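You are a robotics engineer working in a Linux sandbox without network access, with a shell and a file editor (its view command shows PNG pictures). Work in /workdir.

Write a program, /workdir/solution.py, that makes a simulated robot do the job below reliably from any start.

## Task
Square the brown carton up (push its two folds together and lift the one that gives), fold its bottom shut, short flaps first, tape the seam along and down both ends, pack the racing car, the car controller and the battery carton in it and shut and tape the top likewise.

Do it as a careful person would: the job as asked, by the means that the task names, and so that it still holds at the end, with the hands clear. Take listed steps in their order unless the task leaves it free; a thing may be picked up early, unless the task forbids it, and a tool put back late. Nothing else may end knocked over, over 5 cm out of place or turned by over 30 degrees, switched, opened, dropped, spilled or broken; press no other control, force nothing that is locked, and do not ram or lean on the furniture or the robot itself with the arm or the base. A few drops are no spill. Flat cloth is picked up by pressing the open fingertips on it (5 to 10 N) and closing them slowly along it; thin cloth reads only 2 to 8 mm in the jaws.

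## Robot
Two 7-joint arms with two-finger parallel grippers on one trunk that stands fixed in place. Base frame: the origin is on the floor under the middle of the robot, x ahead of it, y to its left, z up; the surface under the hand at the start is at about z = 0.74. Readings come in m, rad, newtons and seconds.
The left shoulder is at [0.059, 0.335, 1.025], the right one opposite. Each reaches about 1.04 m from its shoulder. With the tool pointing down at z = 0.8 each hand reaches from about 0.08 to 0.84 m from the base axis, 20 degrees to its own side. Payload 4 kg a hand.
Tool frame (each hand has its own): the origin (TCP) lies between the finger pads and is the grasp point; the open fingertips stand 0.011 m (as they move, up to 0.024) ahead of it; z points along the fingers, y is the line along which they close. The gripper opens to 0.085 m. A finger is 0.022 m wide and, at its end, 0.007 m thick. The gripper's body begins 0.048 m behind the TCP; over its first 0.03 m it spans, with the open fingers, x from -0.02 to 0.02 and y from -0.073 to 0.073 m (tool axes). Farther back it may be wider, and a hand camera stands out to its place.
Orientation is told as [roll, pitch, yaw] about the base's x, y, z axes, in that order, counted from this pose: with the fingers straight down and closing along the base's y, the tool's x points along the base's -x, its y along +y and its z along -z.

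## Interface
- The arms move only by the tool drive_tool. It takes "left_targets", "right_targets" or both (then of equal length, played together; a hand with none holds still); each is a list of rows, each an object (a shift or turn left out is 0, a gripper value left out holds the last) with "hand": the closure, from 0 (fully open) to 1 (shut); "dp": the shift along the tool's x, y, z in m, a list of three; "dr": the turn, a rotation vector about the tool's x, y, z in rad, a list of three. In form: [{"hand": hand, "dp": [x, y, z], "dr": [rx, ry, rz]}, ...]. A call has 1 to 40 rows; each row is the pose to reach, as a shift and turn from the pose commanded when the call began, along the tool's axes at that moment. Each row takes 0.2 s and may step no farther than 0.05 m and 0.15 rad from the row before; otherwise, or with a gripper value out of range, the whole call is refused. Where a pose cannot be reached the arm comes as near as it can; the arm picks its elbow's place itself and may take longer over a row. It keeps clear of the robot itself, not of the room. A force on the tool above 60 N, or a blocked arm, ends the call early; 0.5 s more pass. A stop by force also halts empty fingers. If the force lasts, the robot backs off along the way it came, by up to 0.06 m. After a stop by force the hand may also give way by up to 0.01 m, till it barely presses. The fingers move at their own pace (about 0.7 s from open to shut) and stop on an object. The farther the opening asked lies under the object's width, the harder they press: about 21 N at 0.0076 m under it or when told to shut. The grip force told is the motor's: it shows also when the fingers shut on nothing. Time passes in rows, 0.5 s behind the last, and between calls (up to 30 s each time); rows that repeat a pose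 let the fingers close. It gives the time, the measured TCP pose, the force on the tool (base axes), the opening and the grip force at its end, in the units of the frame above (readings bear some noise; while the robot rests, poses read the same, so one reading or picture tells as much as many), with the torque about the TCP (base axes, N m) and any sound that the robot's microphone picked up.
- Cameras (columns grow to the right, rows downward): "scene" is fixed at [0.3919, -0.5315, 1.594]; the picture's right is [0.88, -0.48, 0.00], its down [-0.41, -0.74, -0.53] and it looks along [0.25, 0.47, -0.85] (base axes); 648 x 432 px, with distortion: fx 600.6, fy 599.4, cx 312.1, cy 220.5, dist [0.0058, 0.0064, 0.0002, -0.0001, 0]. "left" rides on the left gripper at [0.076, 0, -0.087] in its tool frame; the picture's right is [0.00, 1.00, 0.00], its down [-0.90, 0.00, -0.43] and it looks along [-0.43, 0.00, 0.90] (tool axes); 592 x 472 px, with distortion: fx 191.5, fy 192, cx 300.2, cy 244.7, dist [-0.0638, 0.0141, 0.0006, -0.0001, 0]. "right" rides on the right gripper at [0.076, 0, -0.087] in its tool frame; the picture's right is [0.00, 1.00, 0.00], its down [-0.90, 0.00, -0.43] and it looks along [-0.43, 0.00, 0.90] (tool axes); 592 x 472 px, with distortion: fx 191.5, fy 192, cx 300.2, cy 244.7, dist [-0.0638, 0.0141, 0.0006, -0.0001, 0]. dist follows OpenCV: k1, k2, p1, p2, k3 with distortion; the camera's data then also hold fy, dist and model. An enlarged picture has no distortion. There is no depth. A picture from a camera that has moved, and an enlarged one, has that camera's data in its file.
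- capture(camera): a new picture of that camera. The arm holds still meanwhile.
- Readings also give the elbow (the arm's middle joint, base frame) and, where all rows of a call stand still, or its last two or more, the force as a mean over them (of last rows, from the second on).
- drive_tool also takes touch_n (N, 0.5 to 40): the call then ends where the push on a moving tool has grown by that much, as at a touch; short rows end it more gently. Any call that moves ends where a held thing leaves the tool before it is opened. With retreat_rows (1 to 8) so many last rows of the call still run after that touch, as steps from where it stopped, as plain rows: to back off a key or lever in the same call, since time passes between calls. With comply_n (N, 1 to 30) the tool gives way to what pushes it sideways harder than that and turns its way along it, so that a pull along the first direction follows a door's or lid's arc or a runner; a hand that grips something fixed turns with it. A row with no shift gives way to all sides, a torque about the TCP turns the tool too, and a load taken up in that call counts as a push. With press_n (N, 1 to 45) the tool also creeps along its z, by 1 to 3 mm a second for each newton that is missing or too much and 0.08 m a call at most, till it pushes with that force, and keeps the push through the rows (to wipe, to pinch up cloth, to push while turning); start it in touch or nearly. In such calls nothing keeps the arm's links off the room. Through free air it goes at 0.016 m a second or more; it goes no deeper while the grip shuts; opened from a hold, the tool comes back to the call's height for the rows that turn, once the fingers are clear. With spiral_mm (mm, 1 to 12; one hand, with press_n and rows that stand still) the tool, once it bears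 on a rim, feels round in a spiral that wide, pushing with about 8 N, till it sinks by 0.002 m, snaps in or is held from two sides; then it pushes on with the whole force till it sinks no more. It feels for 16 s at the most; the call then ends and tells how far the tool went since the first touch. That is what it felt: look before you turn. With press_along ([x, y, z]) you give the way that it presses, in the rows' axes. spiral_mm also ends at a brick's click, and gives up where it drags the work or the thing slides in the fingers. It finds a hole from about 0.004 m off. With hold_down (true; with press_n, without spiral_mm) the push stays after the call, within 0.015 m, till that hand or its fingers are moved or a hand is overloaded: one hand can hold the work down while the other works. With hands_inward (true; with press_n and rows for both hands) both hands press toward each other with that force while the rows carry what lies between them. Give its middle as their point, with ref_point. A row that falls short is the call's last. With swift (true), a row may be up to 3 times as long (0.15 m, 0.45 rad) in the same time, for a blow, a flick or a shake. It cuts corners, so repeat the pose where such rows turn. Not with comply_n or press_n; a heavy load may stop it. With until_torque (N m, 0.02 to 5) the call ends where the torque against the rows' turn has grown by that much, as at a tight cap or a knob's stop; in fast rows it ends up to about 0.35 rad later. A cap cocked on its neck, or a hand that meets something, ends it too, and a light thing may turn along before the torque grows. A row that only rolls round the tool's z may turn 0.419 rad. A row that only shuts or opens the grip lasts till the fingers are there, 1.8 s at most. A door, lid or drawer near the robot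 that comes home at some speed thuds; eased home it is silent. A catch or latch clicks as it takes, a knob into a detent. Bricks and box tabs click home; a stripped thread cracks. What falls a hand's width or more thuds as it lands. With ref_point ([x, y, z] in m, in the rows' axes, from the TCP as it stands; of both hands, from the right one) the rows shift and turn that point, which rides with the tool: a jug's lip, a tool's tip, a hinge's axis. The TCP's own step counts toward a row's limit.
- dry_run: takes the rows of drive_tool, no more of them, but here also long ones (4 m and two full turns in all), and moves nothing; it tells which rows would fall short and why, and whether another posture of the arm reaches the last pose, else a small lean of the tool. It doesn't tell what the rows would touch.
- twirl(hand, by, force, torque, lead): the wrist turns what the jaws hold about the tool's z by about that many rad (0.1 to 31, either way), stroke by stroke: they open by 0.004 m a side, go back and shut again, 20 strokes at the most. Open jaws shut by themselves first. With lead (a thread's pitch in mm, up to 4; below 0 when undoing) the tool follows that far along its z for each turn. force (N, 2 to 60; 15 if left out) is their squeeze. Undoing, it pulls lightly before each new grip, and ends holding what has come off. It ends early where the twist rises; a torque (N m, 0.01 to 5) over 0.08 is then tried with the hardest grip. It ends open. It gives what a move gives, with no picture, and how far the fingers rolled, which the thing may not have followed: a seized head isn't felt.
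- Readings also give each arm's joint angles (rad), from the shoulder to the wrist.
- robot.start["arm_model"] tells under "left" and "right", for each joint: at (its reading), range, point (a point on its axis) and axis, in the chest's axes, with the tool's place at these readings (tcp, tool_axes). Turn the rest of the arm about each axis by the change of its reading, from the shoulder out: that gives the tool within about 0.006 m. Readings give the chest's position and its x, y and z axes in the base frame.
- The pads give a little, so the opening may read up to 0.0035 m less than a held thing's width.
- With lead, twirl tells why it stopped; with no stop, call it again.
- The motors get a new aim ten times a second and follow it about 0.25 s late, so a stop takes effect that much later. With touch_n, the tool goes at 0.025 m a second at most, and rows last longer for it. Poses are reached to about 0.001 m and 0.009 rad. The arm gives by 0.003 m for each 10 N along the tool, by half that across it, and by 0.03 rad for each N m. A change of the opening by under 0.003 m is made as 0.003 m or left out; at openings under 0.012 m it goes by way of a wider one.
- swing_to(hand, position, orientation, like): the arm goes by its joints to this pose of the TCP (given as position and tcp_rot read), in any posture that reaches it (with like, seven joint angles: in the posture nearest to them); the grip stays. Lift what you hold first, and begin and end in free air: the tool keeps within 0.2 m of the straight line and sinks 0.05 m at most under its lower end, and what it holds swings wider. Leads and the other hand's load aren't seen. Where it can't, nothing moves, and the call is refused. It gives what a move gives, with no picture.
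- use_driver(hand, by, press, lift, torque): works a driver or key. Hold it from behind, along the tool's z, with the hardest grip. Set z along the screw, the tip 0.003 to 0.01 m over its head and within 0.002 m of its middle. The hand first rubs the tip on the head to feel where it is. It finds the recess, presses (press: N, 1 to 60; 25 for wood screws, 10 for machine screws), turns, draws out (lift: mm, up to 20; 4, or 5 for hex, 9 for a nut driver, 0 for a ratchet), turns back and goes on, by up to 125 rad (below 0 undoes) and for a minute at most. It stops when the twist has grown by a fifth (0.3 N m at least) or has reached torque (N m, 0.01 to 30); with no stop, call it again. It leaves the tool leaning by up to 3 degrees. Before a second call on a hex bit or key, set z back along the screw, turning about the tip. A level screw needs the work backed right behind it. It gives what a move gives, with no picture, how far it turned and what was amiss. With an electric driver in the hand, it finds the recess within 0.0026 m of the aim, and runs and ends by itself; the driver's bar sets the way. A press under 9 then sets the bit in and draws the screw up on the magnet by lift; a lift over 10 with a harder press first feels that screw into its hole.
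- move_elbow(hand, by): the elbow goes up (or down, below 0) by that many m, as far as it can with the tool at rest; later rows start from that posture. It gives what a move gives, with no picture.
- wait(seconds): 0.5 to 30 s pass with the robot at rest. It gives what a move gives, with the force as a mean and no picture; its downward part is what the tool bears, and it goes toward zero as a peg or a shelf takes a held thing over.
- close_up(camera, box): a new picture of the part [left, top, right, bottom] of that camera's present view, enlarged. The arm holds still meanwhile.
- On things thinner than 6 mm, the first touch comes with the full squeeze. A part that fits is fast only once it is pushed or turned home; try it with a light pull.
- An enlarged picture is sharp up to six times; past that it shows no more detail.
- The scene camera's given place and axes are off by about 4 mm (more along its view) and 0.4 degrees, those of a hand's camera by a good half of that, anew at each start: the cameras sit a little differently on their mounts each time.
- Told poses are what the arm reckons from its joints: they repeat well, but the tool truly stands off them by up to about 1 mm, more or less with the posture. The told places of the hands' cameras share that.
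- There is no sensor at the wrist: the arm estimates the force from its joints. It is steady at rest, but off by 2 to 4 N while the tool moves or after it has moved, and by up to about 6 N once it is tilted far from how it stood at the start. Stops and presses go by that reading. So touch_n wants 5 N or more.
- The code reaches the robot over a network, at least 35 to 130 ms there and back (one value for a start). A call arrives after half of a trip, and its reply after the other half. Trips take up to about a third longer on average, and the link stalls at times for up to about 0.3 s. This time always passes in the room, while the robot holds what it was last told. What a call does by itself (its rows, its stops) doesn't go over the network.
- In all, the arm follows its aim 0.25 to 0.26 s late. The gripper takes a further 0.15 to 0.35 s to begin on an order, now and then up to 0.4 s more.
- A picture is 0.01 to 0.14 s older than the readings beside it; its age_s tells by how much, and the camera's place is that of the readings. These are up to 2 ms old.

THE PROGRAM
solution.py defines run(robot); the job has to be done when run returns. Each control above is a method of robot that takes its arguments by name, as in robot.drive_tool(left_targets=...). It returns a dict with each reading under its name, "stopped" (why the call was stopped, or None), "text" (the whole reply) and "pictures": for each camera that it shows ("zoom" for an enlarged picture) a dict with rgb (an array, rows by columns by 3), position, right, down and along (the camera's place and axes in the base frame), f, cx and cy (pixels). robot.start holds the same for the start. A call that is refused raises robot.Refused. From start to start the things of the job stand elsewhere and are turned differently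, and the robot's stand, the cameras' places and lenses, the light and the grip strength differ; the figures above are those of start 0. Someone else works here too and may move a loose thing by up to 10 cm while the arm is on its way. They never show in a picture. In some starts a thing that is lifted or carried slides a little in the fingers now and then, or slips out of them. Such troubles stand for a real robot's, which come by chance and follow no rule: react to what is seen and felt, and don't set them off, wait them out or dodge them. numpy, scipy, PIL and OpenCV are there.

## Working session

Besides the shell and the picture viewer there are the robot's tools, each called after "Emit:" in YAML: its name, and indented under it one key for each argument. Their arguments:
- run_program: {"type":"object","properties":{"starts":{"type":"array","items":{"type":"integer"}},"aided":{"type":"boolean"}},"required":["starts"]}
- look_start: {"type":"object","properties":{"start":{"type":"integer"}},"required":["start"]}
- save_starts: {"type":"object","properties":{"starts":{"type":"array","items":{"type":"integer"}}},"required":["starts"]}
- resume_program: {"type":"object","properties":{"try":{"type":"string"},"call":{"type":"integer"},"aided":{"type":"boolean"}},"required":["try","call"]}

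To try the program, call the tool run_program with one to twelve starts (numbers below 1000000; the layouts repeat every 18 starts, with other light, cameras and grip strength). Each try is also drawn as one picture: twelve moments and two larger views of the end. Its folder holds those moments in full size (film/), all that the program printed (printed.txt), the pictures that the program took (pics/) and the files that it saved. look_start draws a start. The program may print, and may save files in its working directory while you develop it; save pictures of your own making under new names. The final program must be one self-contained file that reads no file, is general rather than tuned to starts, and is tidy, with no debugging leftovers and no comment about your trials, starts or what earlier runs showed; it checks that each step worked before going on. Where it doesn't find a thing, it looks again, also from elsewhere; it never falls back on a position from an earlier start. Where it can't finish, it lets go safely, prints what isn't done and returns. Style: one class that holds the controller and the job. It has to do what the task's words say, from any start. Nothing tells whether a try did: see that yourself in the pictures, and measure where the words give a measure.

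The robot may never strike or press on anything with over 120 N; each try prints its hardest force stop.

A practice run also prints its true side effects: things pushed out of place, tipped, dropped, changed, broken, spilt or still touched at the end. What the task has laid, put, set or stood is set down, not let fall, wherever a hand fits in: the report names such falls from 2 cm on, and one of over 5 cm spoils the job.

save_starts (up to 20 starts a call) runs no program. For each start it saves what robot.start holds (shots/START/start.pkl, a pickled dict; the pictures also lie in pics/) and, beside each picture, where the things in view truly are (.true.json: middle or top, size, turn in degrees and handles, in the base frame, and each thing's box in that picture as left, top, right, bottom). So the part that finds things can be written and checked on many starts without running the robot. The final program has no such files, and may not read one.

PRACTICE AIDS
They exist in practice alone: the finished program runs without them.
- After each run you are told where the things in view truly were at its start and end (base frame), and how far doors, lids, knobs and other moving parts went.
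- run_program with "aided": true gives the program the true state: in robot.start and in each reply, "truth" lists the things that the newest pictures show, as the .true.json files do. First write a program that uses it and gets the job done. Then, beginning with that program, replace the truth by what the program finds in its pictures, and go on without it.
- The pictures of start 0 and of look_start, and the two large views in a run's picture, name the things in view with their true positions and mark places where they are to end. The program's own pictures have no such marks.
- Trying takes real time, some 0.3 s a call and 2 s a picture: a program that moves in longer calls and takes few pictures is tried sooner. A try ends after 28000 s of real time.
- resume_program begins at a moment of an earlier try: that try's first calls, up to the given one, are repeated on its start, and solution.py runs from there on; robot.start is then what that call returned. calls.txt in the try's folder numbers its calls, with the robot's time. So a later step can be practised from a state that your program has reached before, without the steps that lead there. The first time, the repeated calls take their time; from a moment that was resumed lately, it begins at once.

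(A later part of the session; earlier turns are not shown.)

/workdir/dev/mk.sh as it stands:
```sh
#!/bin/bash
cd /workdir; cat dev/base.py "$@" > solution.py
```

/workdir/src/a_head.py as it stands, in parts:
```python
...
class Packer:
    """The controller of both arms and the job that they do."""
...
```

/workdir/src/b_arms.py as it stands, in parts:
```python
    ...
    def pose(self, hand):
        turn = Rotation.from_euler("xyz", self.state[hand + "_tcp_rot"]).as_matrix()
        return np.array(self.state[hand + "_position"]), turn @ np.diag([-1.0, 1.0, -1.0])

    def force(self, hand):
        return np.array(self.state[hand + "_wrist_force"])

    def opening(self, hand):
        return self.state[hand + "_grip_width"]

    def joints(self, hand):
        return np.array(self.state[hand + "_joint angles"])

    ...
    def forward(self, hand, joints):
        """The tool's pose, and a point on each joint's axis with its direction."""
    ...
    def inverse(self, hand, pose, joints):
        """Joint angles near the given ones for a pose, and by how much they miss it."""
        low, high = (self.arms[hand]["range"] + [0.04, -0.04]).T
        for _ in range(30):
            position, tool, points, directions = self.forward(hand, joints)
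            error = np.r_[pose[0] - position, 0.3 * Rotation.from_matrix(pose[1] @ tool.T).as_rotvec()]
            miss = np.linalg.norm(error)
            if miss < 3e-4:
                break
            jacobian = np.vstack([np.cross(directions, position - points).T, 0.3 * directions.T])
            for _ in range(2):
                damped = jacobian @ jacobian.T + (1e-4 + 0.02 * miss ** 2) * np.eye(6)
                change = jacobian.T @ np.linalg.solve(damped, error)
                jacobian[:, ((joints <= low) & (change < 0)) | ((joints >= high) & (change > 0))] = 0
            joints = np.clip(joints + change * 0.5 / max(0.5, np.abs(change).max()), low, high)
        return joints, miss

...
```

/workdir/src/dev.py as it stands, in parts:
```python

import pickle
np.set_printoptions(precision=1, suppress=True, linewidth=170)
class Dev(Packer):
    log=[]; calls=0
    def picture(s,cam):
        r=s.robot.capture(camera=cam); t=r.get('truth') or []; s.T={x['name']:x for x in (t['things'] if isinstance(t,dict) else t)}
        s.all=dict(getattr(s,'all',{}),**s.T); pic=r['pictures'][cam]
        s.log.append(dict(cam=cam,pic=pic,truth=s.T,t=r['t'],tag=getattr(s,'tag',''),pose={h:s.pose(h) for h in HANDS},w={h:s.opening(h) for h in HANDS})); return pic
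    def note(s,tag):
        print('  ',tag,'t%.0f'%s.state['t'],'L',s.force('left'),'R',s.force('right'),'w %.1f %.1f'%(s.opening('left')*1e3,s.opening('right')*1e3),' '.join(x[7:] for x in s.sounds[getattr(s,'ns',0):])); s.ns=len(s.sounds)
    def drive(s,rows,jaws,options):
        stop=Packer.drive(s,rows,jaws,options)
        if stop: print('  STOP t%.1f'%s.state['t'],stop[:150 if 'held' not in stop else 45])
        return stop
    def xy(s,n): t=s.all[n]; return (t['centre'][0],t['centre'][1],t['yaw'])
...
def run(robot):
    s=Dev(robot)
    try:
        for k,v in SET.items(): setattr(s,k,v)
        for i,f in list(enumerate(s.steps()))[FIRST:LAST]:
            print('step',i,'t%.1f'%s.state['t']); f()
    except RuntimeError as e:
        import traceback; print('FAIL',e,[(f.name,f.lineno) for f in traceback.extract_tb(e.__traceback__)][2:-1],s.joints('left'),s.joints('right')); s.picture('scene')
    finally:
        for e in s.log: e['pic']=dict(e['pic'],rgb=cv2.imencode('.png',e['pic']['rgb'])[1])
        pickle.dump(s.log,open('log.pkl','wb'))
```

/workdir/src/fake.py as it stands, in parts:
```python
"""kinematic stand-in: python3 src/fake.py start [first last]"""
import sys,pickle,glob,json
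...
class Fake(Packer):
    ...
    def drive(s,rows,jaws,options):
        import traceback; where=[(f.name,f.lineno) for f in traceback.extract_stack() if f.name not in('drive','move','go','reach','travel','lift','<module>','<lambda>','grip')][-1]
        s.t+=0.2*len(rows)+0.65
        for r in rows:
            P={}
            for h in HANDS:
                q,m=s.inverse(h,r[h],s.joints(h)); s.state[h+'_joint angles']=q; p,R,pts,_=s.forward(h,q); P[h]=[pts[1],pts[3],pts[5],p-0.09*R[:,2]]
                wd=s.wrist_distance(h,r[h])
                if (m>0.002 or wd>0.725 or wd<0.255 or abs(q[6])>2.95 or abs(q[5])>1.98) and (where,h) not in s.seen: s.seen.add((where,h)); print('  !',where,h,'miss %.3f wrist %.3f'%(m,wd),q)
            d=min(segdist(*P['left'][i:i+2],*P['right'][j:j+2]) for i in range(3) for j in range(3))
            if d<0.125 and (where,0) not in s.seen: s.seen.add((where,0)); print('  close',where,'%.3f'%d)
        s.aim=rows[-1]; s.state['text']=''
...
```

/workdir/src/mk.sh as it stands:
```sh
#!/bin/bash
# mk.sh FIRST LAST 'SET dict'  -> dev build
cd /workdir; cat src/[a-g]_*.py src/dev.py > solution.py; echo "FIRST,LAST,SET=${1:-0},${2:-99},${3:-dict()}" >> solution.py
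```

```bash
cd /workdir; python3 - <<'E'
import re
s=open('src/b_arms.py').read()
old='''                change = jacobian.T @ np.linalg.solve(damped, error)
'''
new='''                change = pull + jacobian.T @ np.linalg.solve(damped, error - jacobian @ pull)
'''
assert old in s
s=s.replace(old,new)
old='''        for _ in range(30):
            position, tool, points, directions = self.forward(hand, joints)
'''
new='''        for count in range(30):
            position, tool, points, directions = self.forward(hand, joints)
            pull = 0.3 * (count < 2) * np.eye(7)[2] * (self.arms[hand]["at"] - joints)   # keeps the elbow up
'''
assert old in s
s=s.replace(old,new)
open('src/b_arms.py','w').write(s)
s=open('src/fake.py').read()
s=s.replace("where=[(f.name,f.lineno) for f in traceback.extract_stack() if f.name not in('drive','move','go','reach','travel','lift','<module>','<lambda>','grip')][-1]","where=([0]+[(f.name,f.lineno) for f in traceback.extract_stack() if f.name not in('drive','move','go','reach','travel','lift','<module>','<lambda>','grip')])[-1]")
open('src/fake.py','w').write(s)
E
python3 src/fake.py 13; python3 src/fake.py 0,1,2,3,4,5,6,7,8,9,10,11,12,14,15,16,17 3; src/mk.sh 0 4
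```

```text
start 13
  ! ('park', 685) left miss 0.000 wrist 0.528 [-0.7   0.84 -0.68  1.54  0.51  1.57  3.01]
  ! ('set_down', 659) left miss 0.000 wrist 0.523 [-0.68  0.87 -0.64  1.56  0.52  1.5   3.01]
  ! ('set_down', 660) left miss 0.000 wrist 0.517 [-0.65  0.97 -0.58  1.58  0.55  1.38  2.99]
  ! ('set_down', 662) left miss 0.000 wrist 0.516 [-0.64  0.99 -0.56  1.58  0.57  1.36  2.98]
  ! ('park', 687) left miss 0.000 wrist 0.519 [-0.65  0.92 -0.59  1.57  0.53  1.43  3.01]
step 0 done t79
  ! ('slide_flat', 390) left miss 0.000 wrist 0.531 [ 0.52  0.92 -0.52  1.55  0.76  0.66 -2.97]
step 1 done t127
step 2 done t147
  close ('fold_flaps', 531) 0.117
  close ('fold_flaps', 532) 0.107
  close ('fold_flaps', 533) 0.116
  ! ('fold_flaps', 534) right miss 0.000 wrist 0.529 [-2.76 -0.66 -1.8   1.53 -0.97  2.   -0.52]
  ! ('fold_flaps', 535) right miss 0.000 wrist 0.603 [-3.01 -0.88 -2.24  1.22 -1.09  2.   -0.6 ]
  close ('fold_flaps', 535) 0.122
  ! ('fold_flaps', 536) right miss 0.000 wrist 0.558 [-2.75 -0.97 -2.01  1.42 -1.26  2.   -0.51]
  close ('fold_flaps', 536) 0.120
  ! ('fold_flaps', 537) right miss 0.000 wrist 0.557 [-2.75 -0.98 -2.01  1.43 -1.26  2.   -0.51]
  close ('fold_flaps', 537) 0.115
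  ! ('fold_flaps', 538) right miss 0.000 wrist 0.557 [-2.75 -0.98 -2.01  1.43 -1.26  2.   -0.51]
  close ('fold_flaps', 538) 0.100
  ! ('fold_flaps', 539) right miss 0.000 wrist 0.557 [-2.75 -0.98 -2.01  1.43 -1.26  2.   -0.51]
  close ('fold_flaps', 539) 0.082
  ! ('fold_flaps', 540) right miss 0.000 wrist 0.557 [-2.75 -0.98 -2.01  1.43 -1.26  2.   -0.51]
  close ('fold_flaps', 540) 0.062
  ! ('fold_flaps', 541) right miss 0.000 wrist 0.557 [-2.75 -0.98 -2.01  1.43 -1.26  2.   -0.51]
  close ('fold_flaps', 541) 0.015
  ! ('fold_flaps', 542) right miss 0.000 wrist 0.562 [-2.75 -0.94 -2.03  1.4  -1.23  2.   -0.55]
  close ('fold_flaps', 542) 0.010
  ! ('find_carton', 351) right miss 0.006 wrist 0.622 [-3.01 -0.78 -2.29  1.16 -1.01  2.   -0.6 ]
  close ('find_carton', 351) 0.091
step 3 done t204
  close ('find_gun', 337) 0.062
  ! ('find_gun', 337) right miss 0.004 wrist 0.576 [-3.01 -1.1  -1.48  1.35 -1.12  1.74  1.46]
  ! ('take_gun', 570) right miss 0.022 wrist 0.560 [-3.01 -1.24 -1.32  1.42 -1.38  1.83  1.63]
  close ('take_gun', 570) 0.087
  ! ('take_gun', 571) right miss 0.077 wrist 0.528 [-3.01 -1.45 -1.28  1.56 -1.75  1.89  1.91]
  close ('take_gun', 571) 0.093
  ! ('take_gun', 572) right miss 0.080 wrist 0.522 [-3.01 -1.54 -1.28  1.59 -1.82  1.91  1.92]
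  close ('take_gun', 572) 0.093
  ! ('take_gun', 573) right miss 0.084 wrist 0.517 [-3.01 -1.65 -1.28  1.6  -1.91  1.92  1.92]
  close ('take_gun', 573) 0.099
  ! ('take_gun', 574) right miss 0.084 wrist 0.517 [-3.01 -1.64 -1.28  1.6  -1.91  1.92  1.92]
  close ('take_gun', 574) 0.099
  ! ('take_gun', 575) right miss 0.213 wrist 0.613 [-3.01 -1.31 -1.64  1.83 -1.4   2.    1.66]
  close ('take_gun', 575) 0.087
  ! ('tape_seam', 601) right miss 0.197 wrist 0.610 [-3.01 -1.16 -1.67  1.79 -1.3   2.    1.47]
  close ('tape_seam', 601) 0.084
  ! ('tape_seam', 602) right miss 0.119 wrist 0.730 [-3.01 -0.92 -2.31  1.15 -1.59  2.   -0.81]
  close ('tape_seam', 602) 0.076
  ! ('tape_seam', 604) right miss 0.034 wrist 0.687 [-3.01 -1.05 -2.54  0.96 -1.58  2.   -1.03]
  close ('tape_seam', 604) 0.080
  ! ('tape_seam', 606) right miss 0.033 wrist 0.668 [-3.01 -1.   -2.56  1.05 -1.52  2.   -0.98]
  close ('tape_seam', 606) 0.079
  ! ('tape_seam', 608) right miss 0.041 wrist 0.681 [-3.01 -0.91 -2.57  1.02 -1.53  2.   -1.09]
  close ('tape_seam', 608) 0.075
  ! ('tape_seam', 610) right miss 0.041 wrist 0.675 [-3.01 -0.88 -2.58  1.05 -1.51  2.   -1.08]
  close ('tape_seam', 610) 0.077
  ! ('tape_seam', 612) right miss 0.032 wrist 0.579 [-3.01 -0.68 -2.57  1.44 -1.31  2.   -0.71]
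  close ('tape_seam', 612) 0.102
  ! ('tape_seam', 613) right miss 0.032 wrist 0.579 [-3.01 -0.68 -2.57  1.44 -1.31  2.   -0.71]
  ! ('tape_seam', 616) right miss 0.038 wrist 0.335 [-3.01 -0.45 -2.14  2.25 -0.81  2.    0.71]
  ! ('tape_seam', 617) right miss 0.038 wrist 0.335 [-3.01 -0.45 -2.14  2.25 -0.81  2.    0.71]
  ! ('tape_seam', 618) right miss 0.038 wrist 0.335 [-3.01 -0.45 -2.14  2.25 -0.81  2.    0.71]
  ! ('tape_seam', 620) right miss 0.062 wrist 0.281 [-3.01 -0.57 -1.87  2.41 -0.53  2.    1.32]
  ! ('tape_seam', 622) right miss 0.100 wrist 0.278 [-3.01 -0.59 -1.95  2.36 -0.52  2.    1.31]
  ! ('tape_seam', 624) right miss 0.111 wrist 0.281 [-3.01 -0.81 -1.96  2.35 -0.55  2.    1.4 ]
  ! ('tape_seam', 626) right miss 0.035 wrist 0.316 [-3.01 -0.64 -2.03  2.31 -0.7   2.    0.86]
  ! ('tape_seam', 630) right miss 0.027 wrist 0.338 [-3.01 -0.58 -2.11  2.24 -0.75  2.    0.57]
  ! ('tape_seam', 631) right miss 0.029 wrist 0.328 [-3.01 -0.56 -2.06  2.27 -0.69  2.    0.61]
  ! ('tape_seam', 632) right miss 0.030 wrist 0.339 [-3.01 -0.44 -2.11  2.24 -0.71  2.    0.45]
  ! ('return_gun', 579) right miss 0.140 wrist 0.519 [-3.01 -0.44 -2.03  1.89 -0.9   2.    0.4 ]
  ! ('return_gun', 580) right miss 0.212 wrist 0.611 [-3.01 -1.25 -1.63  1.83 -1.35  2.    1.65]
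  ! ('return_gun', 581) right miss 0.214 wrist 0.615 [-3.01 -1.36 -1.65  1.83 -1.44  2.    1.67]
  ! ('return_gun', 582) right miss 0.047 wrist 0.517 [-3.01 -1.77 -1.15  1.73 -2.02  2.    1.74]
  ! ('return_gun', 583) right miss 0.047 wrist 0.521 [-3.01 -1.68 -1.14  1.71 -1.93  2.    1.76]
  ! ('check_tape', 356) right miss 0.030 wrist 0.544 [-3.01 -1.35 -1.14  1.57 -1.58  2.    1.73]
  close ('check_tape', 356) 0.094
  ! ('check_tape', 358) right miss 0.000 wrist 0.543 [-2.75 -1.04 -1.13  1.48 -1.03  2.    1.34]
  close ('check_tape', 358) 0.055
step 4 done t276
  ! ('turn_over', 482) right miss 0.000 wrist 0.580 [-2.54 -1.1  -1.26  1.32 -1.18  2.    1.09]
  ! ('turn_over', 483) right miss 0.102 wrist 0.620 [-3.01 -0.9  -2.18  1.51 -1.13  2.   -0.35]
  ! ('turn_over', 484) right miss 0.064 wrist 0.586 [-3.01 -1.1  -2.22  1.51 -1.21  2.   -0.23]
  ! ('turn_over', 485) right miss 0.043 wrist 0.565 [-3.01 -1.05 -2.28  1.53 -1.2   2.   -0.27]
  ! ('turn_over', 487) right miss 0.049 wrist 0.567 [-3.01 -0.94 -2.3   1.54 -1.15  2.   -0.35]
  ! ('turn_over', 487) left miss 0.000 wrist 0.341 [ 0.06  0.64 -0.45  2.21 -2.18  0.74  3.01]
  ! ('turn_over', 488) left miss 0.000 wrist 0.338 [ 0.19  0.67 -0.27  2.23 -2.18  0.86  3.01]
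  ! ('turn_over', 488) right miss 0.046 wrist 0.566 [-3.01 -0.99 -2.29  1.54 -1.17  2.    2.83]
  ! ('turn_over', 489) left miss 0.000 wrist 0.347 [ 0.62  1.01  0.3   2.22 -2.27  1.38  3.01]
  ! ('turn_over', 489) right miss 0.037 wrist 0.571 [-3.01 -1.25 -2.26  1.49 -1.3   2.    2.98]
  ! ('turn_over', 490) left miss 0.000 wrist 0.347 [ 0.64  1.07  0.35  2.22 -2.28  1.45  3.01]
  ! ('turn_over', 490) right miss 0.041 wrist 0.577 [-3.01 -1.29 -2.24  1.48 -1.32  2.    2.99]
  ! ('turn_over', 491) left miss 0.000 wrist 0.311 [ 0.62  1.    0.49  2.33 -2.15  1.56  3.01]
  ! ('turn_over', 491) right miss 0.073 wrist 0.602 [-3.01 -1.21 -2.17  1.49 -1.28  2.    2.97]
step 5 done t302
  ! ('pack_goods', 754) right miss 0.127 wrist 0.646 [-3.01 -0.85 -2.13  1.49 -1.11  2.    2.77]
  close ('pack', 702) 0.113
  close ('set_down', 659) 0.096
  close ('pack', 704) 0.120
  close ('pack_goods', 759) 0.113
  ! ('find_good', 332) left miss 0.000 wrist 0.458 [-0.91  0.46 -0.62  1.8   0.31  0.99  2.96]
step 6 done t397
step 7 done t437
step 8 done t509
  ! 0 right miss 0.000 wrist 0.602 [-2.37 -1.3  -1.2   1.23 -1.42  2.    0.81]
step 9 done t511
start 0
  ! ('park', 685) left miss 0.000 wrist 0.498 [-0.83  0.79 -0.83  1.65  0.57  1.45  2.95]
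  ! ('park', 687) left miss 0.000 wrist 0.494 [-0.81  0.81 -0.78  1.67  0.58  1.4   2.95]
  ! ('slide_flat', 390) left miss 0.000 wrist 0.559 [ 0.43  1.01 -0.67  1.43  0.89  0.8  -2.97]
  ! ('slide_flat', 391) left miss 0.000 wrist 0.512 [ 0.77  0.82 -0.33  1.63  0.59  0.59 -3.01]
  ! ('slide_flat', 392) left miss 0.000 wrist 0.523 [ 0.68  0.75 -0.5   1.59  0.62  0.77 -3.01]
  ! ('find_carton', 351) left miss 0.000 wrist 0.547 [ 0.59  0.67 -0.65  1.48  0.6   0.98 -2.97]
  close ('find_carton', 351) 0.124
start 1
  ! ('stand_up', 441) right miss 0.000 wrist 0.434 [ 0.07  0.69  1.08  1.92 -1.26  2.    1.17]
  ! ('stand_up', 442) right miss 0.000 wrist 0.420 [-0.41  0.95  0.45  1.95 -1.29  2.    1.41]
  ! ('stand_up', 443) right miss 0.000 wrist 0.436 [-0.34  1.28  0.46  1.9  -1.39  2.    1.65]
  ! ('stand_up', 444) right miss 0.000 wrist 0.407 [-0.24  1.24  0.47  2.   -1.45  2.    1.68]
  ! ('stand_up', 446) right miss 0.000 wrist 0.386 [-0.23  1.05  0.5   2.07 -1.41  2.    1.56]
  ! ('stand_up', 447) right miss 0.000 wrist 0.512 [-0.12  1.06  0.69  1.62 -1.27  2.   -0.28]
  ! ('stand_up', 448) right miss 0.000 wrist 0.517 [-0.13  1.14  0.69  1.6  -1.29  2.   -0.23]
  ! ('stand_up', 449) right miss 0.000 wrist 0.540 [-0.27  1.08  0.6   1.51 -1.18  2.   -0.31]
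start 2
  ! ('slide_flat', 390) left miss 0.000 wrist 0.528 [ 0.51  0.92 -0.52  1.56  0.75  0.65 -2.95]
  ! ('stand_up', 441) right miss 0.000 wrist 0.428 [-0.07  0.71  0.91  1.94 -1.27  2.    1.22]
  ! ('stand_up', 442) right miss 0.000 wrist 0.421 [-0.41  0.95  0.45  1.95 -1.29  2.    1.41]
  ! ('stand_up', 443) right miss 0.000 wrist 0.436 [-0.34  1.28  0.46  1.9  -1.39  2.    1.65]
  ! ('stand_up', 444) right miss 0.000 wrist 0.408 [-0.24  1.24  0.47  2.   -1.44  2.    1.68]
  ! ('stand_up', 446) right miss 0.000 wrist 0.387 [-0.23  1.05  0.5   2.07 -1.41  2.    1.56]
  ! ('stand_up', 447) right miss 0.000 wrist 0.512 [-0.12  1.06  0.69  1.62 -1.27  2.   -0.28]
  ! ('stand_up', 448) right miss 0.000 wrist 0.518 [-0.13  1.14  0.69  1.6  -1.29  2.   -0.23]
  ! ('stand_up', 449) right miss 0.000 wrist 0.541 [-0.27  1.08  0.6   1.51 -1.18  2.   -0.31]
start 3
  ! ('slide_flat', 390) left miss 0.000 wrist 0.528 [ 0.5   0.92 -0.54  1.56  0.77  0.66 -2.97]
start 4
  ! ('park', 685) left miss 0.000 wrist 0.503 [-0.57  0.67 -0.39  1.64  0.32  1.33 -2.97]
  ! ('set_down', 659) left miss 0.000 wrist 0.491 [-0.49  0.69 -0.22  1.69  0.28  1.24 -3.01]
  ! ('set_down', 660) left miss 0.000 wrist 0.482 [-0.44  0.78 -0.15  1.72  0.27  1.1  -3.01]
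  ! ('set_down', 662) left miss 0.000 wrist 0.481 [-0.43  0.81 -0.14  1.73  0.27  1.06 -3.01]
  ! ('park', 687) left miss 0.000 wrist 0.485 [-0.46  0.74 -0.18  1.71  0.27  1.16 -3.01]
  ! ('slide_flat', 390) left miss 0.000 wrist 0.525 [ 0.54  0.9  -0.49  1.57  0.72  0.63 -2.95]
start 5
  ! ('park', 685) left miss 0.000 wrist 0.496 [-0.51  0.65 -0.26  1.66  0.28  1.31 -3.01]
  ! ('set_down', 659) left miss 0.000 wrist 0.489 [-0.49  0.69 -0.22  1.69  0.28  1.24 -3.01]
  ! ('set_down', 660) left miss 0.000 wrist 0.480 [-0.44  0.78 -0.15  1.72  0.27  1.09 -3.01]
  ! ('set_down', 662) left miss 0.000 wrist 0.479 [-0.43  0.81 -0.14  1.73  0.27  1.06 -3.01]
  ! ('park', 687) left miss 0.000 wrist 0.483 [-0.46  0.74 -0.18  1.71  0.27  1.16 -3.01]
  ! ('slide_flat', 390) left miss 0.000 wrist 0.500 [ 0.58  0.85 -0.36  1.67  0.72  0.42 -2.95]
  ! ('slide_flat', 391) left miss 0.000 wrist 0.497 [ 0.56  0.84 -0.42  1.68  0.77  0.46 -3.  ]
  ! ('stand_up', 441) right miss 0.000 wrist 0.428 [-0.08  0.7   0.89  1.94 -1.27  1.98  1.21]
  ! ('stand_up', 442) right miss 0.000 wrist 0.421 [-0.42  0.95  0.45  1.95 -1.29  2.    1.41]
  ! ('stand_up', 443) right miss 0.000 wrist 0.436 [-0.34  1.28  0.46  1.9  -1.39  2.    1.66]
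  ! ('stand_up', 444) right miss 0.000 wrist 0.408 [-0.24  1.24  0.47  2.   -1.44  2.    1.68]
  ! ('stand_up', 446) right miss 0.000 wrist 0.387 [-0.24  1.05  0.49  2.07 -1.41  2.    1.56]
  ! ('stand_up', 447) right miss 0.000 wrist 0.512 [-0.12  1.06  0.69  1.62 -1.26  2.   -0.28]
  ! ('stand_up', 448) right miss 0.000 wrist 0.518 [-0.13  1.14  0.69  1.6  -1.29  2.   -0.23]
  ! ('stand_up', 449) right miss 0.000 wrist 0.541 [-0.27  1.08  0.6   1.51 -1.18  2.   -0.31]
start 6
  ! ('slide_flat', 390) left miss 0.000 wrist 0.542 [ 0.41  0.98 -0.67  1.5   0.85  0.72 -2.96]
  ! ('slide_flat', 391) left miss 0.000 wrist 0.512 [ 0.55  0.87 -0.53  1.63  0.73  0.62 -3.01]
  ! ('slide_flat', 392) left miss 0.000 wrist 0.522 [ 0.48  0.8  -0.67  1.58  0.7   0.78 -2.97]
start 7
  ! ('park', 685) left miss 0.000 wrist 0.499 [-0.81  0.78 -0.79  1.65  0.55  1.43  2.98]
  ! ('set_down', 659) left miss 0.000 wrist 0.492 [-0.79  0.81 -0.75  1.68  0.57  1.37  2.96]
  ! ('park', 687) left miss 0.000 wrist 0.494 [-0.79  0.8  -0.74  1.67  0.56  1.38  2.98]
  ! ('slide_flat', 390) left miss 0.000 wrist 0.552 [ 0.44  0.99 -0.63  1.46  0.85  0.75 -2.96]
  ! ('slide_flat', 391) left miss 0.000 wrist 0.512 [ 0.62  0.85 -0.45  1.63  0.7   0.62 -3.01]
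  ! ('slide_flat', 392) left miss 0.000 wrist 0.523 [ 0.54  0.78 -0.6   1.58  0.69  0.78 -2.99]
start 8
  ! ('take', 651) left miss 0.000 wrist 0.461 [ 0.05  0.78 -0.96  1.81  0.76  0.98 -3.01]
  ! ('take', 652) left miss 0.000 wrist 0.452 [ 0.12  0.8  -0.84  1.84  0.77  0.87 -3.01]
  ! ('take', 653) left miss 0.000 wrist 0.450 [ 0.14  0.8  -0.8   1.85  0.77  0.83 -3.01]
  ! ('take', 654) left miss 0.000 wrist 0.445 [ 0.21  0.83 -0.67  1.87  0.78  0.72 -3.01]
  ! ('take', 656) left miss 0.000 wrist 0.450 [ 0.14  0.8  -0.79  1.85  0.77  0.83 -3.01]
  ! ('slide_flat', 390) left miss 0.000 wrist 0.577 [ 0.12  1.28 -1.2   1.35  1.36  1.15 -2.98]
  ! ('slide_flat', 391) left miss 0.000 wrist 0.521 [ 0.59  0.87 -0.48  1.59  0.74  0.67 -3.01]
  ! ('slide_flat', 392) left miss 0.000 wrist 0.532 [ 0.48  0.82 -0.68  1.55  0.78  0.85 -3.01]
  ! ('find_carton', 351) left miss 0.000 wrist 0.555 [ 0.37  0.79 -0.95  1.44  0.83  1.11 -3.01]
  ! ('square_up', 415) left miss 0.000 wrist 0.550 [ 0.32  0.82 -0.99  1.47  0.86  1.12 -3.01]
  ! ('square_up', 416) left miss 0.000 wrist 0.522 [ 0.04  1.1  -1.19  1.58  1.07  1.23 -3.  ]
  ! ('square_up', 417) left miss 0.000 wrist 0.516 [ 0.06  1.12 -1.1   1.6   1.09  1.14 -3.01]
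  ! ('square_up', 418) left miss 0.000 wrist 0.519 [ 0.09  1.13 -1.05  1.59  1.08  1.09 -3.01]
  ! ('square_up', 421) left miss 0.000 wrist 0.540 [ 0.17  1.15 -1.03  1.51  1.06  1.12 -3.01]
  ! ('square_up', 422) left miss 0.000 wrist 0.440 [-0.35  1.32 -1.27  1.87  1.32  0.69 -2.98]
start 9
  ! ('park', 685) left miss 0.000 wrist 0.530 [-0.48  0.77 -0.31  1.53  0.3   1.46 -2.95]
  ! ('set_down', 659) left miss 0.000 wrist 0.521 [-0.42  0.79 -0.17  1.57  0.27  1.38 -3.01]
  ! ('set_down', 660) left miss 0.000 wrist 0.515 [-0.39  0.89 -0.12  1.6   0.26  1.25 -3.01]
  ! ('set_down', 662) left miss 0.000 wrist 0.515 [-0.38  0.92 -0.1   1.6   0.26  1.22 -3.01]
  ! ('park', 687) left miss 0.000 wrist 0.517 [-0.4   0.85 -0.14  1.59  0.27  1.3  -3.01]
  ! ('slide_flat', 390) left miss 0.000 wrist 0.503 [ 0.6   0.85 -0.34  1.66  0.72  0.43 -2.96]
  ! ('slide_flat', 391) left miss 0.000 wrist 0.490 [ 0.63  0.81 -0.34  1.71  0.72  0.43 -3.01]
  ! ('stand_up', 441) right miss 0.000 wrist 0.424 [-0.2   0.75  0.74  1.95 -1.28  2.    1.26]
  ! ('stand_up', 442) right miss 0.000 wrist 0.421 [-0.41  0.95  0.45  1.95 -1.29  2.    1.41]
  ! ('stand_up', 443) right miss 0.000 wrist 0.436 [-0.34  1.28  0.46  1.9  -1.39  2.    1.65]
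  ! ('stand_up', 444) right miss 0.000 wrist 0.408 [-0.24  1.24  0.47  2.   -1.45  2.    1.68]
  ! ('stand_up', 446) right miss 0.000 wrist 0.387 [-0.23  1.05  0.49  2.07 -1.41  2.    1.56]
  ! ('stand_up', 447) right miss 0.000 wrist 0.512 [-0.12  1.06  0.69  1.62 -1.27  2.   -0.28]
  ! ('stand_up', 448) right miss 0.000 wrist 0.518 [-0.13  1.14  0.69  1.6  -1.29  2.   -0.23]
  ! ('stand_up', 449) right miss 0.000 wrist 0.541 [-0.27  1.08  0.6   1.51 -1.18  2.   -0.31]
start 10
  ! ('take', 653) left miss 0.000 wrist 0.643 [ 0.3   1.09 -0.46  1.02  0.45  1.12 -2.95]
  ! ('take', 654) left miss 0.000 wrist 0.642 [ 0.3   1.1  -0.47  1.03  0.47  1.1  -2.96]
  ! ('take', 656) left miss 0.000 wrist 0.645 [ 0.29  1.07 -0.5   1.01  0.47  1.17 -2.96]
  ! ('slide_flat', 390) left miss 0.000 wrist 0.532 [ 0.51  0.92 -0.5   1.54  0.79  0.61 -2.96]
  ! ('slide_flat', 391) left miss 0.000 wrist 0.516 [ 0.52  0.88 -0.5   1.61  0.79  0.59 -3.01]
start 11
  ! ('slide_flat', 390) left miss 0.000 wrist 0.556 [ 0.41  1.02 -0.7   1.44  0.91  0.79 -2.98]
  ! ('slide_flat', 391) left miss 0.000 wrist 0.518 [ 0.56  0.87 -0.51  1.6   0.75  0.65 -3.01]
  ! ('slide_flat', 392) left miss 0.000 wrist 0.528 [ 0.48  0.8  -0.66  1.56  0.74  0.81 -2.98]
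  ! ('stand_up', 441) right miss 0.000 wrist 0.423 [-0.2   0.75  0.74  1.95 -1.28  2.    1.26]
  ! ('stand_up', 442) right miss 0.000 wrist 0.421 [-0.41  0.95  0.45  1.95 -1.29  2.    1.41]
  ! ('stand_up', 443) right miss 0.000 wrist 0.436 [-0.34  1.28  0.46  1.9  -1.39  2.    1.65]
  ! ('stand_up', 444) right miss 0.000 wrist 0.407 [-0.24  1.24  0.47  2.   -1.44  2.    1.68]
  ! ('stand_up', 446) right miss 0.000 wrist 0.386 [-0.23  1.05  0.5   2.07 -1.41  2.    1.56]
  ! ('stand_up', 447) right miss 0.000 wrist 0.512 [-0.12  1.06  0.69  1.62 -1.27  2.   -0.28]
  ! ('stand_up', 448) right miss 0.000 wrist 0.518 [-0.13  1.14  0.69  1.6  -1.29  2.   -0.23]
  ! ('stand_up', 449) right miss 0.000 wrist 0.541 [-0.27  1.08  0.6   1.51 -1.18  2.   -0.31]
start 12
  ! ('slide_flat', 390) left miss 0.000 wrist 0.550 [ 0.45  0.98 -0.62  1.47  0.84  0.74 -2.96]
  ! ('slide_flat', 391) left miss 0.000 wrist 0.511 [ 0.65  0.84 -0.43  1.64  0.67  0.61 -3.01]
  ! ('slide_flat', 392) left miss 0.000 wrist 0.522 [ 0.57  0.77 -0.57  1.59  0.66  0.77 -2.99]
start 14
  close ('slide_flat', 390) 0.120
  close ('slide_flat', 391) 0.043
  close ('slide_flat', 392) 0.052
  close ('find_carton', 351) 0.093
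  ! ('stand_up', 441) right miss 0.000 wrist 0.443 [ 0.21  0.69  1.25  1.89 -1.25  2.    1.13]
  ! ('stand_up', 442) right miss 0.000 wrist 0.420 [-0.41  0.95  0.45  1.95 -1.29  2.    1.41]
  ! ('stand_up', 443) right miss 0.000 wrist 0.436 [-0.34  1.28  0.46  1.9  -1.39  2.    1.65]
  ! ('stand_up', 444) right miss 0.000 wrist 0.407 [-0.24  1.24  0.47  2.   -1.44  2.    1.68]
  ! ('stand_up', 446) right miss 0.000 wrist 0.386 [-0.23  1.05  0.5   2.07 -1.41  2.    1.56]
  ! ('stand_up', 447) right miss 0.000 wrist 0.512 [-0.12  1.06  0.69  1.62 -1.27  2.   -0.28]
  ! ('stand_up', 448) right miss 0.000 wrist 0.517 [-0.13  1.14  0.69  1.6  -1.29  2.   -0.23]
  ! ('stand_up', 449) right miss 0.000 wrist 0.540 [-0.27  1.08  0.6   1.51 -1.18  2.   -0.31]
start 15
  ! ('slide_flat', 390) left miss 0.000 wrist 0.591 [ 0.32  1.17 -0.95  1.29  1.11  0.99 -2.98]
  ! ('slide_flat', 391) left miss 0.000 wrist 0.513 [ 0.78  0.83 -0.34  1.63  0.58  0.59 -3.01]
  ! ('slide_flat', 392) left miss 0.000 wrist 0.524 [ 0.68  0.75 -0.5   1.58  0.61  0.76 -3.01]
  ! ('find_carton', 351) left miss 0.000 wrist 0.548 [ 0.57  0.7  -0.73  1.48  0.65  1.   -3.01]
  close ('find_carton', 351) 0.123
  ! ('square_up', 415) left miss 0.000 wrist 0.542 [ 0.49  0.73 -0.8   1.5   0.69  1.01 -3.01]
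  ! ('square_up', 418) left miss 0.000 wrist 0.518 [ 0.14  1.07 -0.93  1.59  0.98  1.01 -2.95]
  ! ('square_up', 421) left miss 0.000 wrist 0.540 [ 0.2   1.11 -0.96  1.51  1.    1.06 -2.98]
start 16
  ! ('slide_flat', 390) left miss 0.000 wrist 0.553 [ 0.4   1.   -0.68  1.46  0.92  0.79 -2.98]
  ! ('slide_flat', 391) left miss 0.000 wrist 0.528 [ 0.54  0.9  -0.53  1.57  0.79  0.7  -3.01]
  ! ('slide_flat', 392) left miss 0.000 wrist 0.538 [ 0.46  0.83 -0.68  1.52  0.77  0.86 -2.98]
start 17
  ! ('slide_flat', 390) left miss 0.000 wrist 0.597 [ 0.29  1.2  -1.    1.26  1.17  1.04 -2.96]
  ! ('slide_flat', 391) left miss 0.000 wrist 0.511 [ 0.7   0.83 -0.38  1.63  0.65  0.61 -3.01]
  ! ('slide_flat', 392) left miss 0.000 wrist 0.522 [ 0.6   0.77 -0.56  1.59  0.68  0.78 -3.01]
  ! ('find_carton', 351) left miss 0.000 wrist 0.546 [ 0.48  0.72 -0.8   1.48  0.71  1.03 -3.01]
  ! ('square_up', 415) left miss 0.000 wrist 0.541 [ 0.41  0.75 -0.86  1.5   0.75  1.04 -3.01]
  ! ('square_up', 417) left miss 0.000 wrist 0.515 [ 0.11  1.06 -0.96  1.6   0.99  1.03 -2.96]
  ! ('square_up', 418) left miss 0.000 wrist 0.518 [ 0.12  1.09 -0.97  1.59  1.02  1.03 -2.98]
  ! ('square_up', 421) left miss 0.000 wrist 0.539 [ 0.19  1.13 -1.    1.51  1.03  1.09 -3.  ]
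```

```bash
cd /workdir; python3 - <<'E'
s=open('src/dev.py').read()
s=s.replace("        stop=Packer.drive(s,rows,jaws,options)\n","        stop=Packer.drive(s,rows,jaws,options)\n        s.moves.append(dict(t=s.state['t'],rows=rows,q={h:s.joints(h) for h in HANDS},F={h:s.force(h) for h in HANDS},pose={h:s.pose(h) for h in HANDS},w={h:s.opening(h) for h in HANDS},stop=stop,text=s.state['text'],where=[(f.name,f.lineno) for f in traceback.extract_stack() if f.name in vars(Packer) and f.name not in ('drive','move','go','reach','travel','lift','grip')][-1:]))\n")
s=s.replace("import pickle\n","import pickle,traceback\n").replace("log=[]; calls=0","log=[]; moves=[]").replace("import traceback; print","print")
s=s.replace("        pickle.dump(s.log,open('log.pkl','wb'))","        pickle.dump(s.log,open('log.pkl','wb')); pickle.dump(s.moves,open('moves.pkl','wb'))")
open('src/dev.py','w').write(s)
E
src/mk.sh 0 4
```

```text
(no output)
```

Emit:
run_program:
  starts: [13,8]
  aided: true

```text
start 13: the program crashed; ended at 2 s after 2 calls; force stops 0; side effects: none; picture: runs/042_start13/film.png
truly, at the start (base frame, m): brown carton middle [0.652, -0.14, 0.742], turned -82.0 degrees; racing car middle [0.596, 0.073, 0.758], turned 126.0 degrees; brown carton inside top [0.608, -0.146, 0.828], turned -82.0 degrees; car controller middle [0.718, 0.102, 0.756], turned 115.0 degrees; battery carton middle [0.861, 0.111, 0.766], turned 143.0 degrees; brown carton back bottom flap middle [0.584, -0.321, 0.752], turned to 0.0 degrees (shut 90.0, open 0.0); brown carton front bottom flap middle [0.559, -0.153, 0.742], turned to 0.0 degrees (shut 90.0, open 0.0); brown carton left bottom flap middle [0.558, -0.118, 0.749], turned to 0.0 degrees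 (shut 90.0, open 0.0); brown carton right bottom flap middle [0.593, -0.356, 0.745], turned to -0.0 degrees (shut 90.0, open 0.0); brown carton back wall middle [0.677, -0.308, 0.752], turned to 178.0 degrees (shut 90.0, open 0.0); brown carton left wall middle [0.647, -0.105, 0.749], turned to 2.0 degrees (shut 90.0, open 0.0); brown carton right wall middle [0.682, -0.343, 0.745], turned to 2.0 degrees (shut 90.0, open 0.0); spoiler middle [0.665, 0.255, 0.771], turned -90.0 degrees; lamp bar middle [0.62, 0.328, 0.76], turned -90.0 degrees; brown carton back top flap middle [0.77, -0.294, 0.752], turned to 0.0 degrees (shut 90.0, open 0.0); brown carton left top flap middle [0.736, -0.092, 0.749], turned to 0.0 degrees (shut 90.0, open 0.0)
truly, at the end (base frame, m): brown carton middle [0.652, -0.14, 0.742], turned -82.0 degrees; racing car middle [0.596, 0.073, 0.758], turned 126.0 degrees; brown carton inside top [0.608, -0.146, 0.828], turned -82.0 degrees; car controller middle [0.718, 0.102, 0.756], turned 115.0 degrees; battery carton middle [0.861, 0.111, 0.766], turned 143.0 degrees; brown carton back bottom flap middle [0.584, -0.321, 0.752], turned to 0.0 degrees (shut 90.0, open 0.0); brown carton back wall middle [0.677, -0.308, 0.752], turned to 178.0 degrees (shut 90.0, open 0.0); brown carton right bottom flap middle [0.593, -0.356, 0.745], turned to -0.0 degrees (shut 90.0, open 0.0); brown carton right wall middle [0.682, -0.343, 0.745], turned to 2.0 degrees (shut 90.0, open 0.0); spoiler middle [0.665, 0.255, 0.771], turned -90.0 degrees; brown carton front bottom flap middle [0.559, -0.153, 0.742], turned to 0.0 degrees (shut 90.0, open 0.0); brown carton back top flap middle [0.77, -0.294, 0.752], turned to 0.0 degrees (shut 90.0, open 0.0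); brown carton right top flap middle [0.771, -0.329, 0.745], turned to -0.0 degrees (shut 90.0, open 0.0); brown carton left bottom flap middle [0.558, -0.118, 0.749], turned to 0.0 degrees (shut 90.0, open 0.0); brown carton left wall middle [0.647, -0.105, 0.749], turned to 2.0 degrees (shut 90.0, open 0.0); red tape gun middle [0.591, -0.563, 0.769], turned 28.0 degrees
truly, parts that move: brown carton back bottom flap turns from 90 (shut) to 0 (open) degrees: 0 at the start, 0 to 0 on the way, 0 at the end; brown carton front bottom flap turns from 90 (shut) to 0 (open) degrees: 0 at the start, 0 to 0 on the way, 0 at the end; brown carton left bottom flap turns from 90 (shut) to 0 (open) degrees: 0 at the start, 0 to 0 on the way, 0 at the end; brown carton right bottom flap turns from 90 (shut) to 0 (open) degrees: -0 at the start, -0 to -0 on the way, -0 at the end; brown carton back wall turns from 90 (shut) to 0 (open) degrees: 178 at the start, 178 to 178 on the way, 178 at the end; brown carton left wall turns from 90 (shut) to 0 (open) degrees: 2 at the start, 2 to 2 on the way, 2 at the end; brown carton right wall turns from 90 (shut) to 0 (open) degrees: 2 at the start, 2 to 2 on the way, 2 at the end; brown carton back top flap turns from 90 (shut) to 0 (open) degrees: 0 at the start, 0 to 0 on the way, 0 at the end
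step 0 t0.0
Traceback (most recent call last):
  File "solution.py", line 809, in run
    print('step',i,'t%.1f'%s.state['t']); f()
                                          ~^^
  File "solution.py", line 709, in clear_goods
    self.survey()
    ~~~~~~~~~~~^^
  File "solution.py", line 328, in survey
    self.see_all([self.picture(camera) for camera in ("left", "right", "scene")])
                  ~~~~~~~~~~~~^^^^^^^^
  File "solution.py", line 774, in picture
    s.log.append(dict(cam=cam,pic=pic,truth=s.T,t=r['t'],tag=getattr(s,'tag',''),pose={h:s.pose(h) for h in HANDS},w={h:s.opening(h) for h in HANDS})); return pic
                                                  ~^^^^^
KeyError: 't'

start 8: the program crashed; ended at 2 s after 2 calls; force stops 0; side effects: none; picture: runs/042_start8/film.png
truly, at the start (base frame, m): racing car middle [0.407, 0.065, 0.758], turned 96.0 degrees; brown carton inside top [0.599, -0.01, 0.828], turned -119.0 degrees; car controller middle [0.515, 0.179, 0.756], turned -117.0 degrees; battery carton middle [0.787, 0.203, 0.766], turned -27.0 degrees; spoiler middle [0.615, 0.355, 0.771], turned -90.0 degrees; brown carton back bottom flap middle [0.474, -0.135, 0.752], turned to 0.0 degrees (shut 90.0, open 0.0); brown carton right bottom flap middle [0.461, -0.168, 0.745], turned to -0.0 degrees (shut 90.0, open 0.0); brown carton back wall middle [0.557, -0.18, 0.752], turned to 178.0 degrees (shut 90.0, open 0.0); lamp bar middle [0.57, 0.428, 0.76], turned -90.0 degrees; brown carton right wall middle [0.54, -0.211, 0.745], turned to 2.0 degrees (shut 90.0, open 0.0); brown carton left bottom flap middle [0.576, 0.043, 0.749], turned to 0.0 degrees (shut 90.0, open 0.0); aerial tube middle [0.65, 0.485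, 0.818], turned -90.0 degrees; brown carton front bottom flap middle [0.556, 0.014, 0.742], turned to 0.0 degrees (shut 90.0, open 0.0); bumper middle [0.57, 0.492, 0.762], turned -90.0 degrees; brown carton back top flap middle [0.639, -0.225, 0.752], turned to 0.0 degrees (shut 90.0, open 0.0); brown carton right top flap middle [0.619, -0.254, 0.745], turned to -0.0 degrees (shut 90.0, open 0.0)
truly, at the end (base frame, m): racing car middle [0.407, 0.065, 0.758], turned 96.0 degrees; brown carton inside top [0.599, -0.01, 0.828], turned -119.0 degrees; car controller middle [0.515, 0.179, 0.756], turned -117.0 degrees; battery carton middle [0.787, 0.203, 0.766], turned -27.0 degrees; brown carton right top flap middle [0.619, -0.254, 0.745], turned to -0.0 degrees (shut 90.0, open 0.0); brown carton back top flap middle [0.639, -0.225, 0.752], turned to 0.0 degrees (shut 90.0, open 0.0); brown carton right wall middle [0.54, -0.211, 0.745], turned to 2.0 degrees (shut 90.0, open 0.0); brown carton back wall middle [0.557, -0.18, 0.752], turned to 178.0 degrees (shut 90.0, open 0.0); brown carton left bottom flap middle [0.576, 0.043, 0.749], turned to 0.0 degrees (shut 90.0, open 0.0); brown carton left wall middle [0.655, -0.001, 0.749], turned to 2.0 degrees (shut 90.0, open 0.0); red tape gun middle [0.533, -0.475, 0.769], turned -12.0 degrees; brown carton front bottom flap middle [0.556, 0.014, 0.742], turned to 0.0 degrees (shut 90.0, open 0.0); brown carton left top flap middle [0.734, -0.044, 0.749], turned to 0.0 degrees (shut 90.0, open 0.0); brown carton right bottom flap middle [0.461, -0.168, 0.745], turned to -0.0 degrees (shut 90.0, open 0.0); brown carton back bottom flap middle [0.474, -0.135, 0.752], turned to 0.0 degrees (shut 90.0, open 0.0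); brown carton front top flap middle [0.721, -0.076, 0.742], turned to 0.0 degrees (shut 90.0, open 0.0)
truly, parts that move: brown carton back bottom flap turns from 90 (shut) to 0 (open) degrees: 0 at the start, 0 to 0 on the way, 0 at the end; brown carton right bottom flap turns from 90 (shut) to 0 (open) degrees: -0 at the start, -0 to -0 on the way, -0 at the end; brown carton back wall turns from 90 (shut) to 0 (open) degrees: 178 at the start, 178 to 178 on the way, 178 at the end; brown carton right wall turns from 90 (shut) to 0 (open) degrees: 2 at the start, 2 to 2 on the way, 2 at the end; brown carton left bottom flap turns from 90 (shut) to 0 (open) degrees: 0 at the start, 0 to 0 on the way, 0 at the end; brown carton front bottom flap turns from 90 (shut) to 0 (open) degrees: 0 at the start, 0 to 0 on the way, 0 at the end; brown carton back top flap turns from 90 (shut) to 0 (open) degrees: 0 at the start, 0 to 0 on the way, 0 at the end; brown carton right top flap turns from 90 (shut) to 0 (open) degrees: -0 at the start, -0 to -0 on the way, -0 at the end
step 0 t0.0
Traceback (most recent call last):
  File "solution.py", line 809, in run
    print('step',i,'t%.1f'%s.state['t']); f()
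                                          ~^^
  File "solution.py", line 709, in clear_goods
    self.survey()
    ~~~~~~~~~~~^^
  File "solution.py", line 328, in survey
    self.see_all([self.picture(camera) for camera in ("left", "right", "scene")])
                  ~~~~~~~~~~~~^^^^^^^^
  File "solution.py", line 774, in picture
    s.log.append(dict(cam=cam,pic=pic,truth=s.T,t=r['t'],tag=getattr(s,'tag',''),pose={h:s.pose(h) for h in HANDS},w={h:s.opening(h) for h in HANDS})); return pic
                                                  ~^^^^^
KeyError: 't'
```

```bash
cd /workdir; sed -i "s/truth=s.T,t=r\['t'\]/truth=s.T,t=s.state['t']/" src/dev.py; src/mk.sh 0 4
```

```text
(no output)
```

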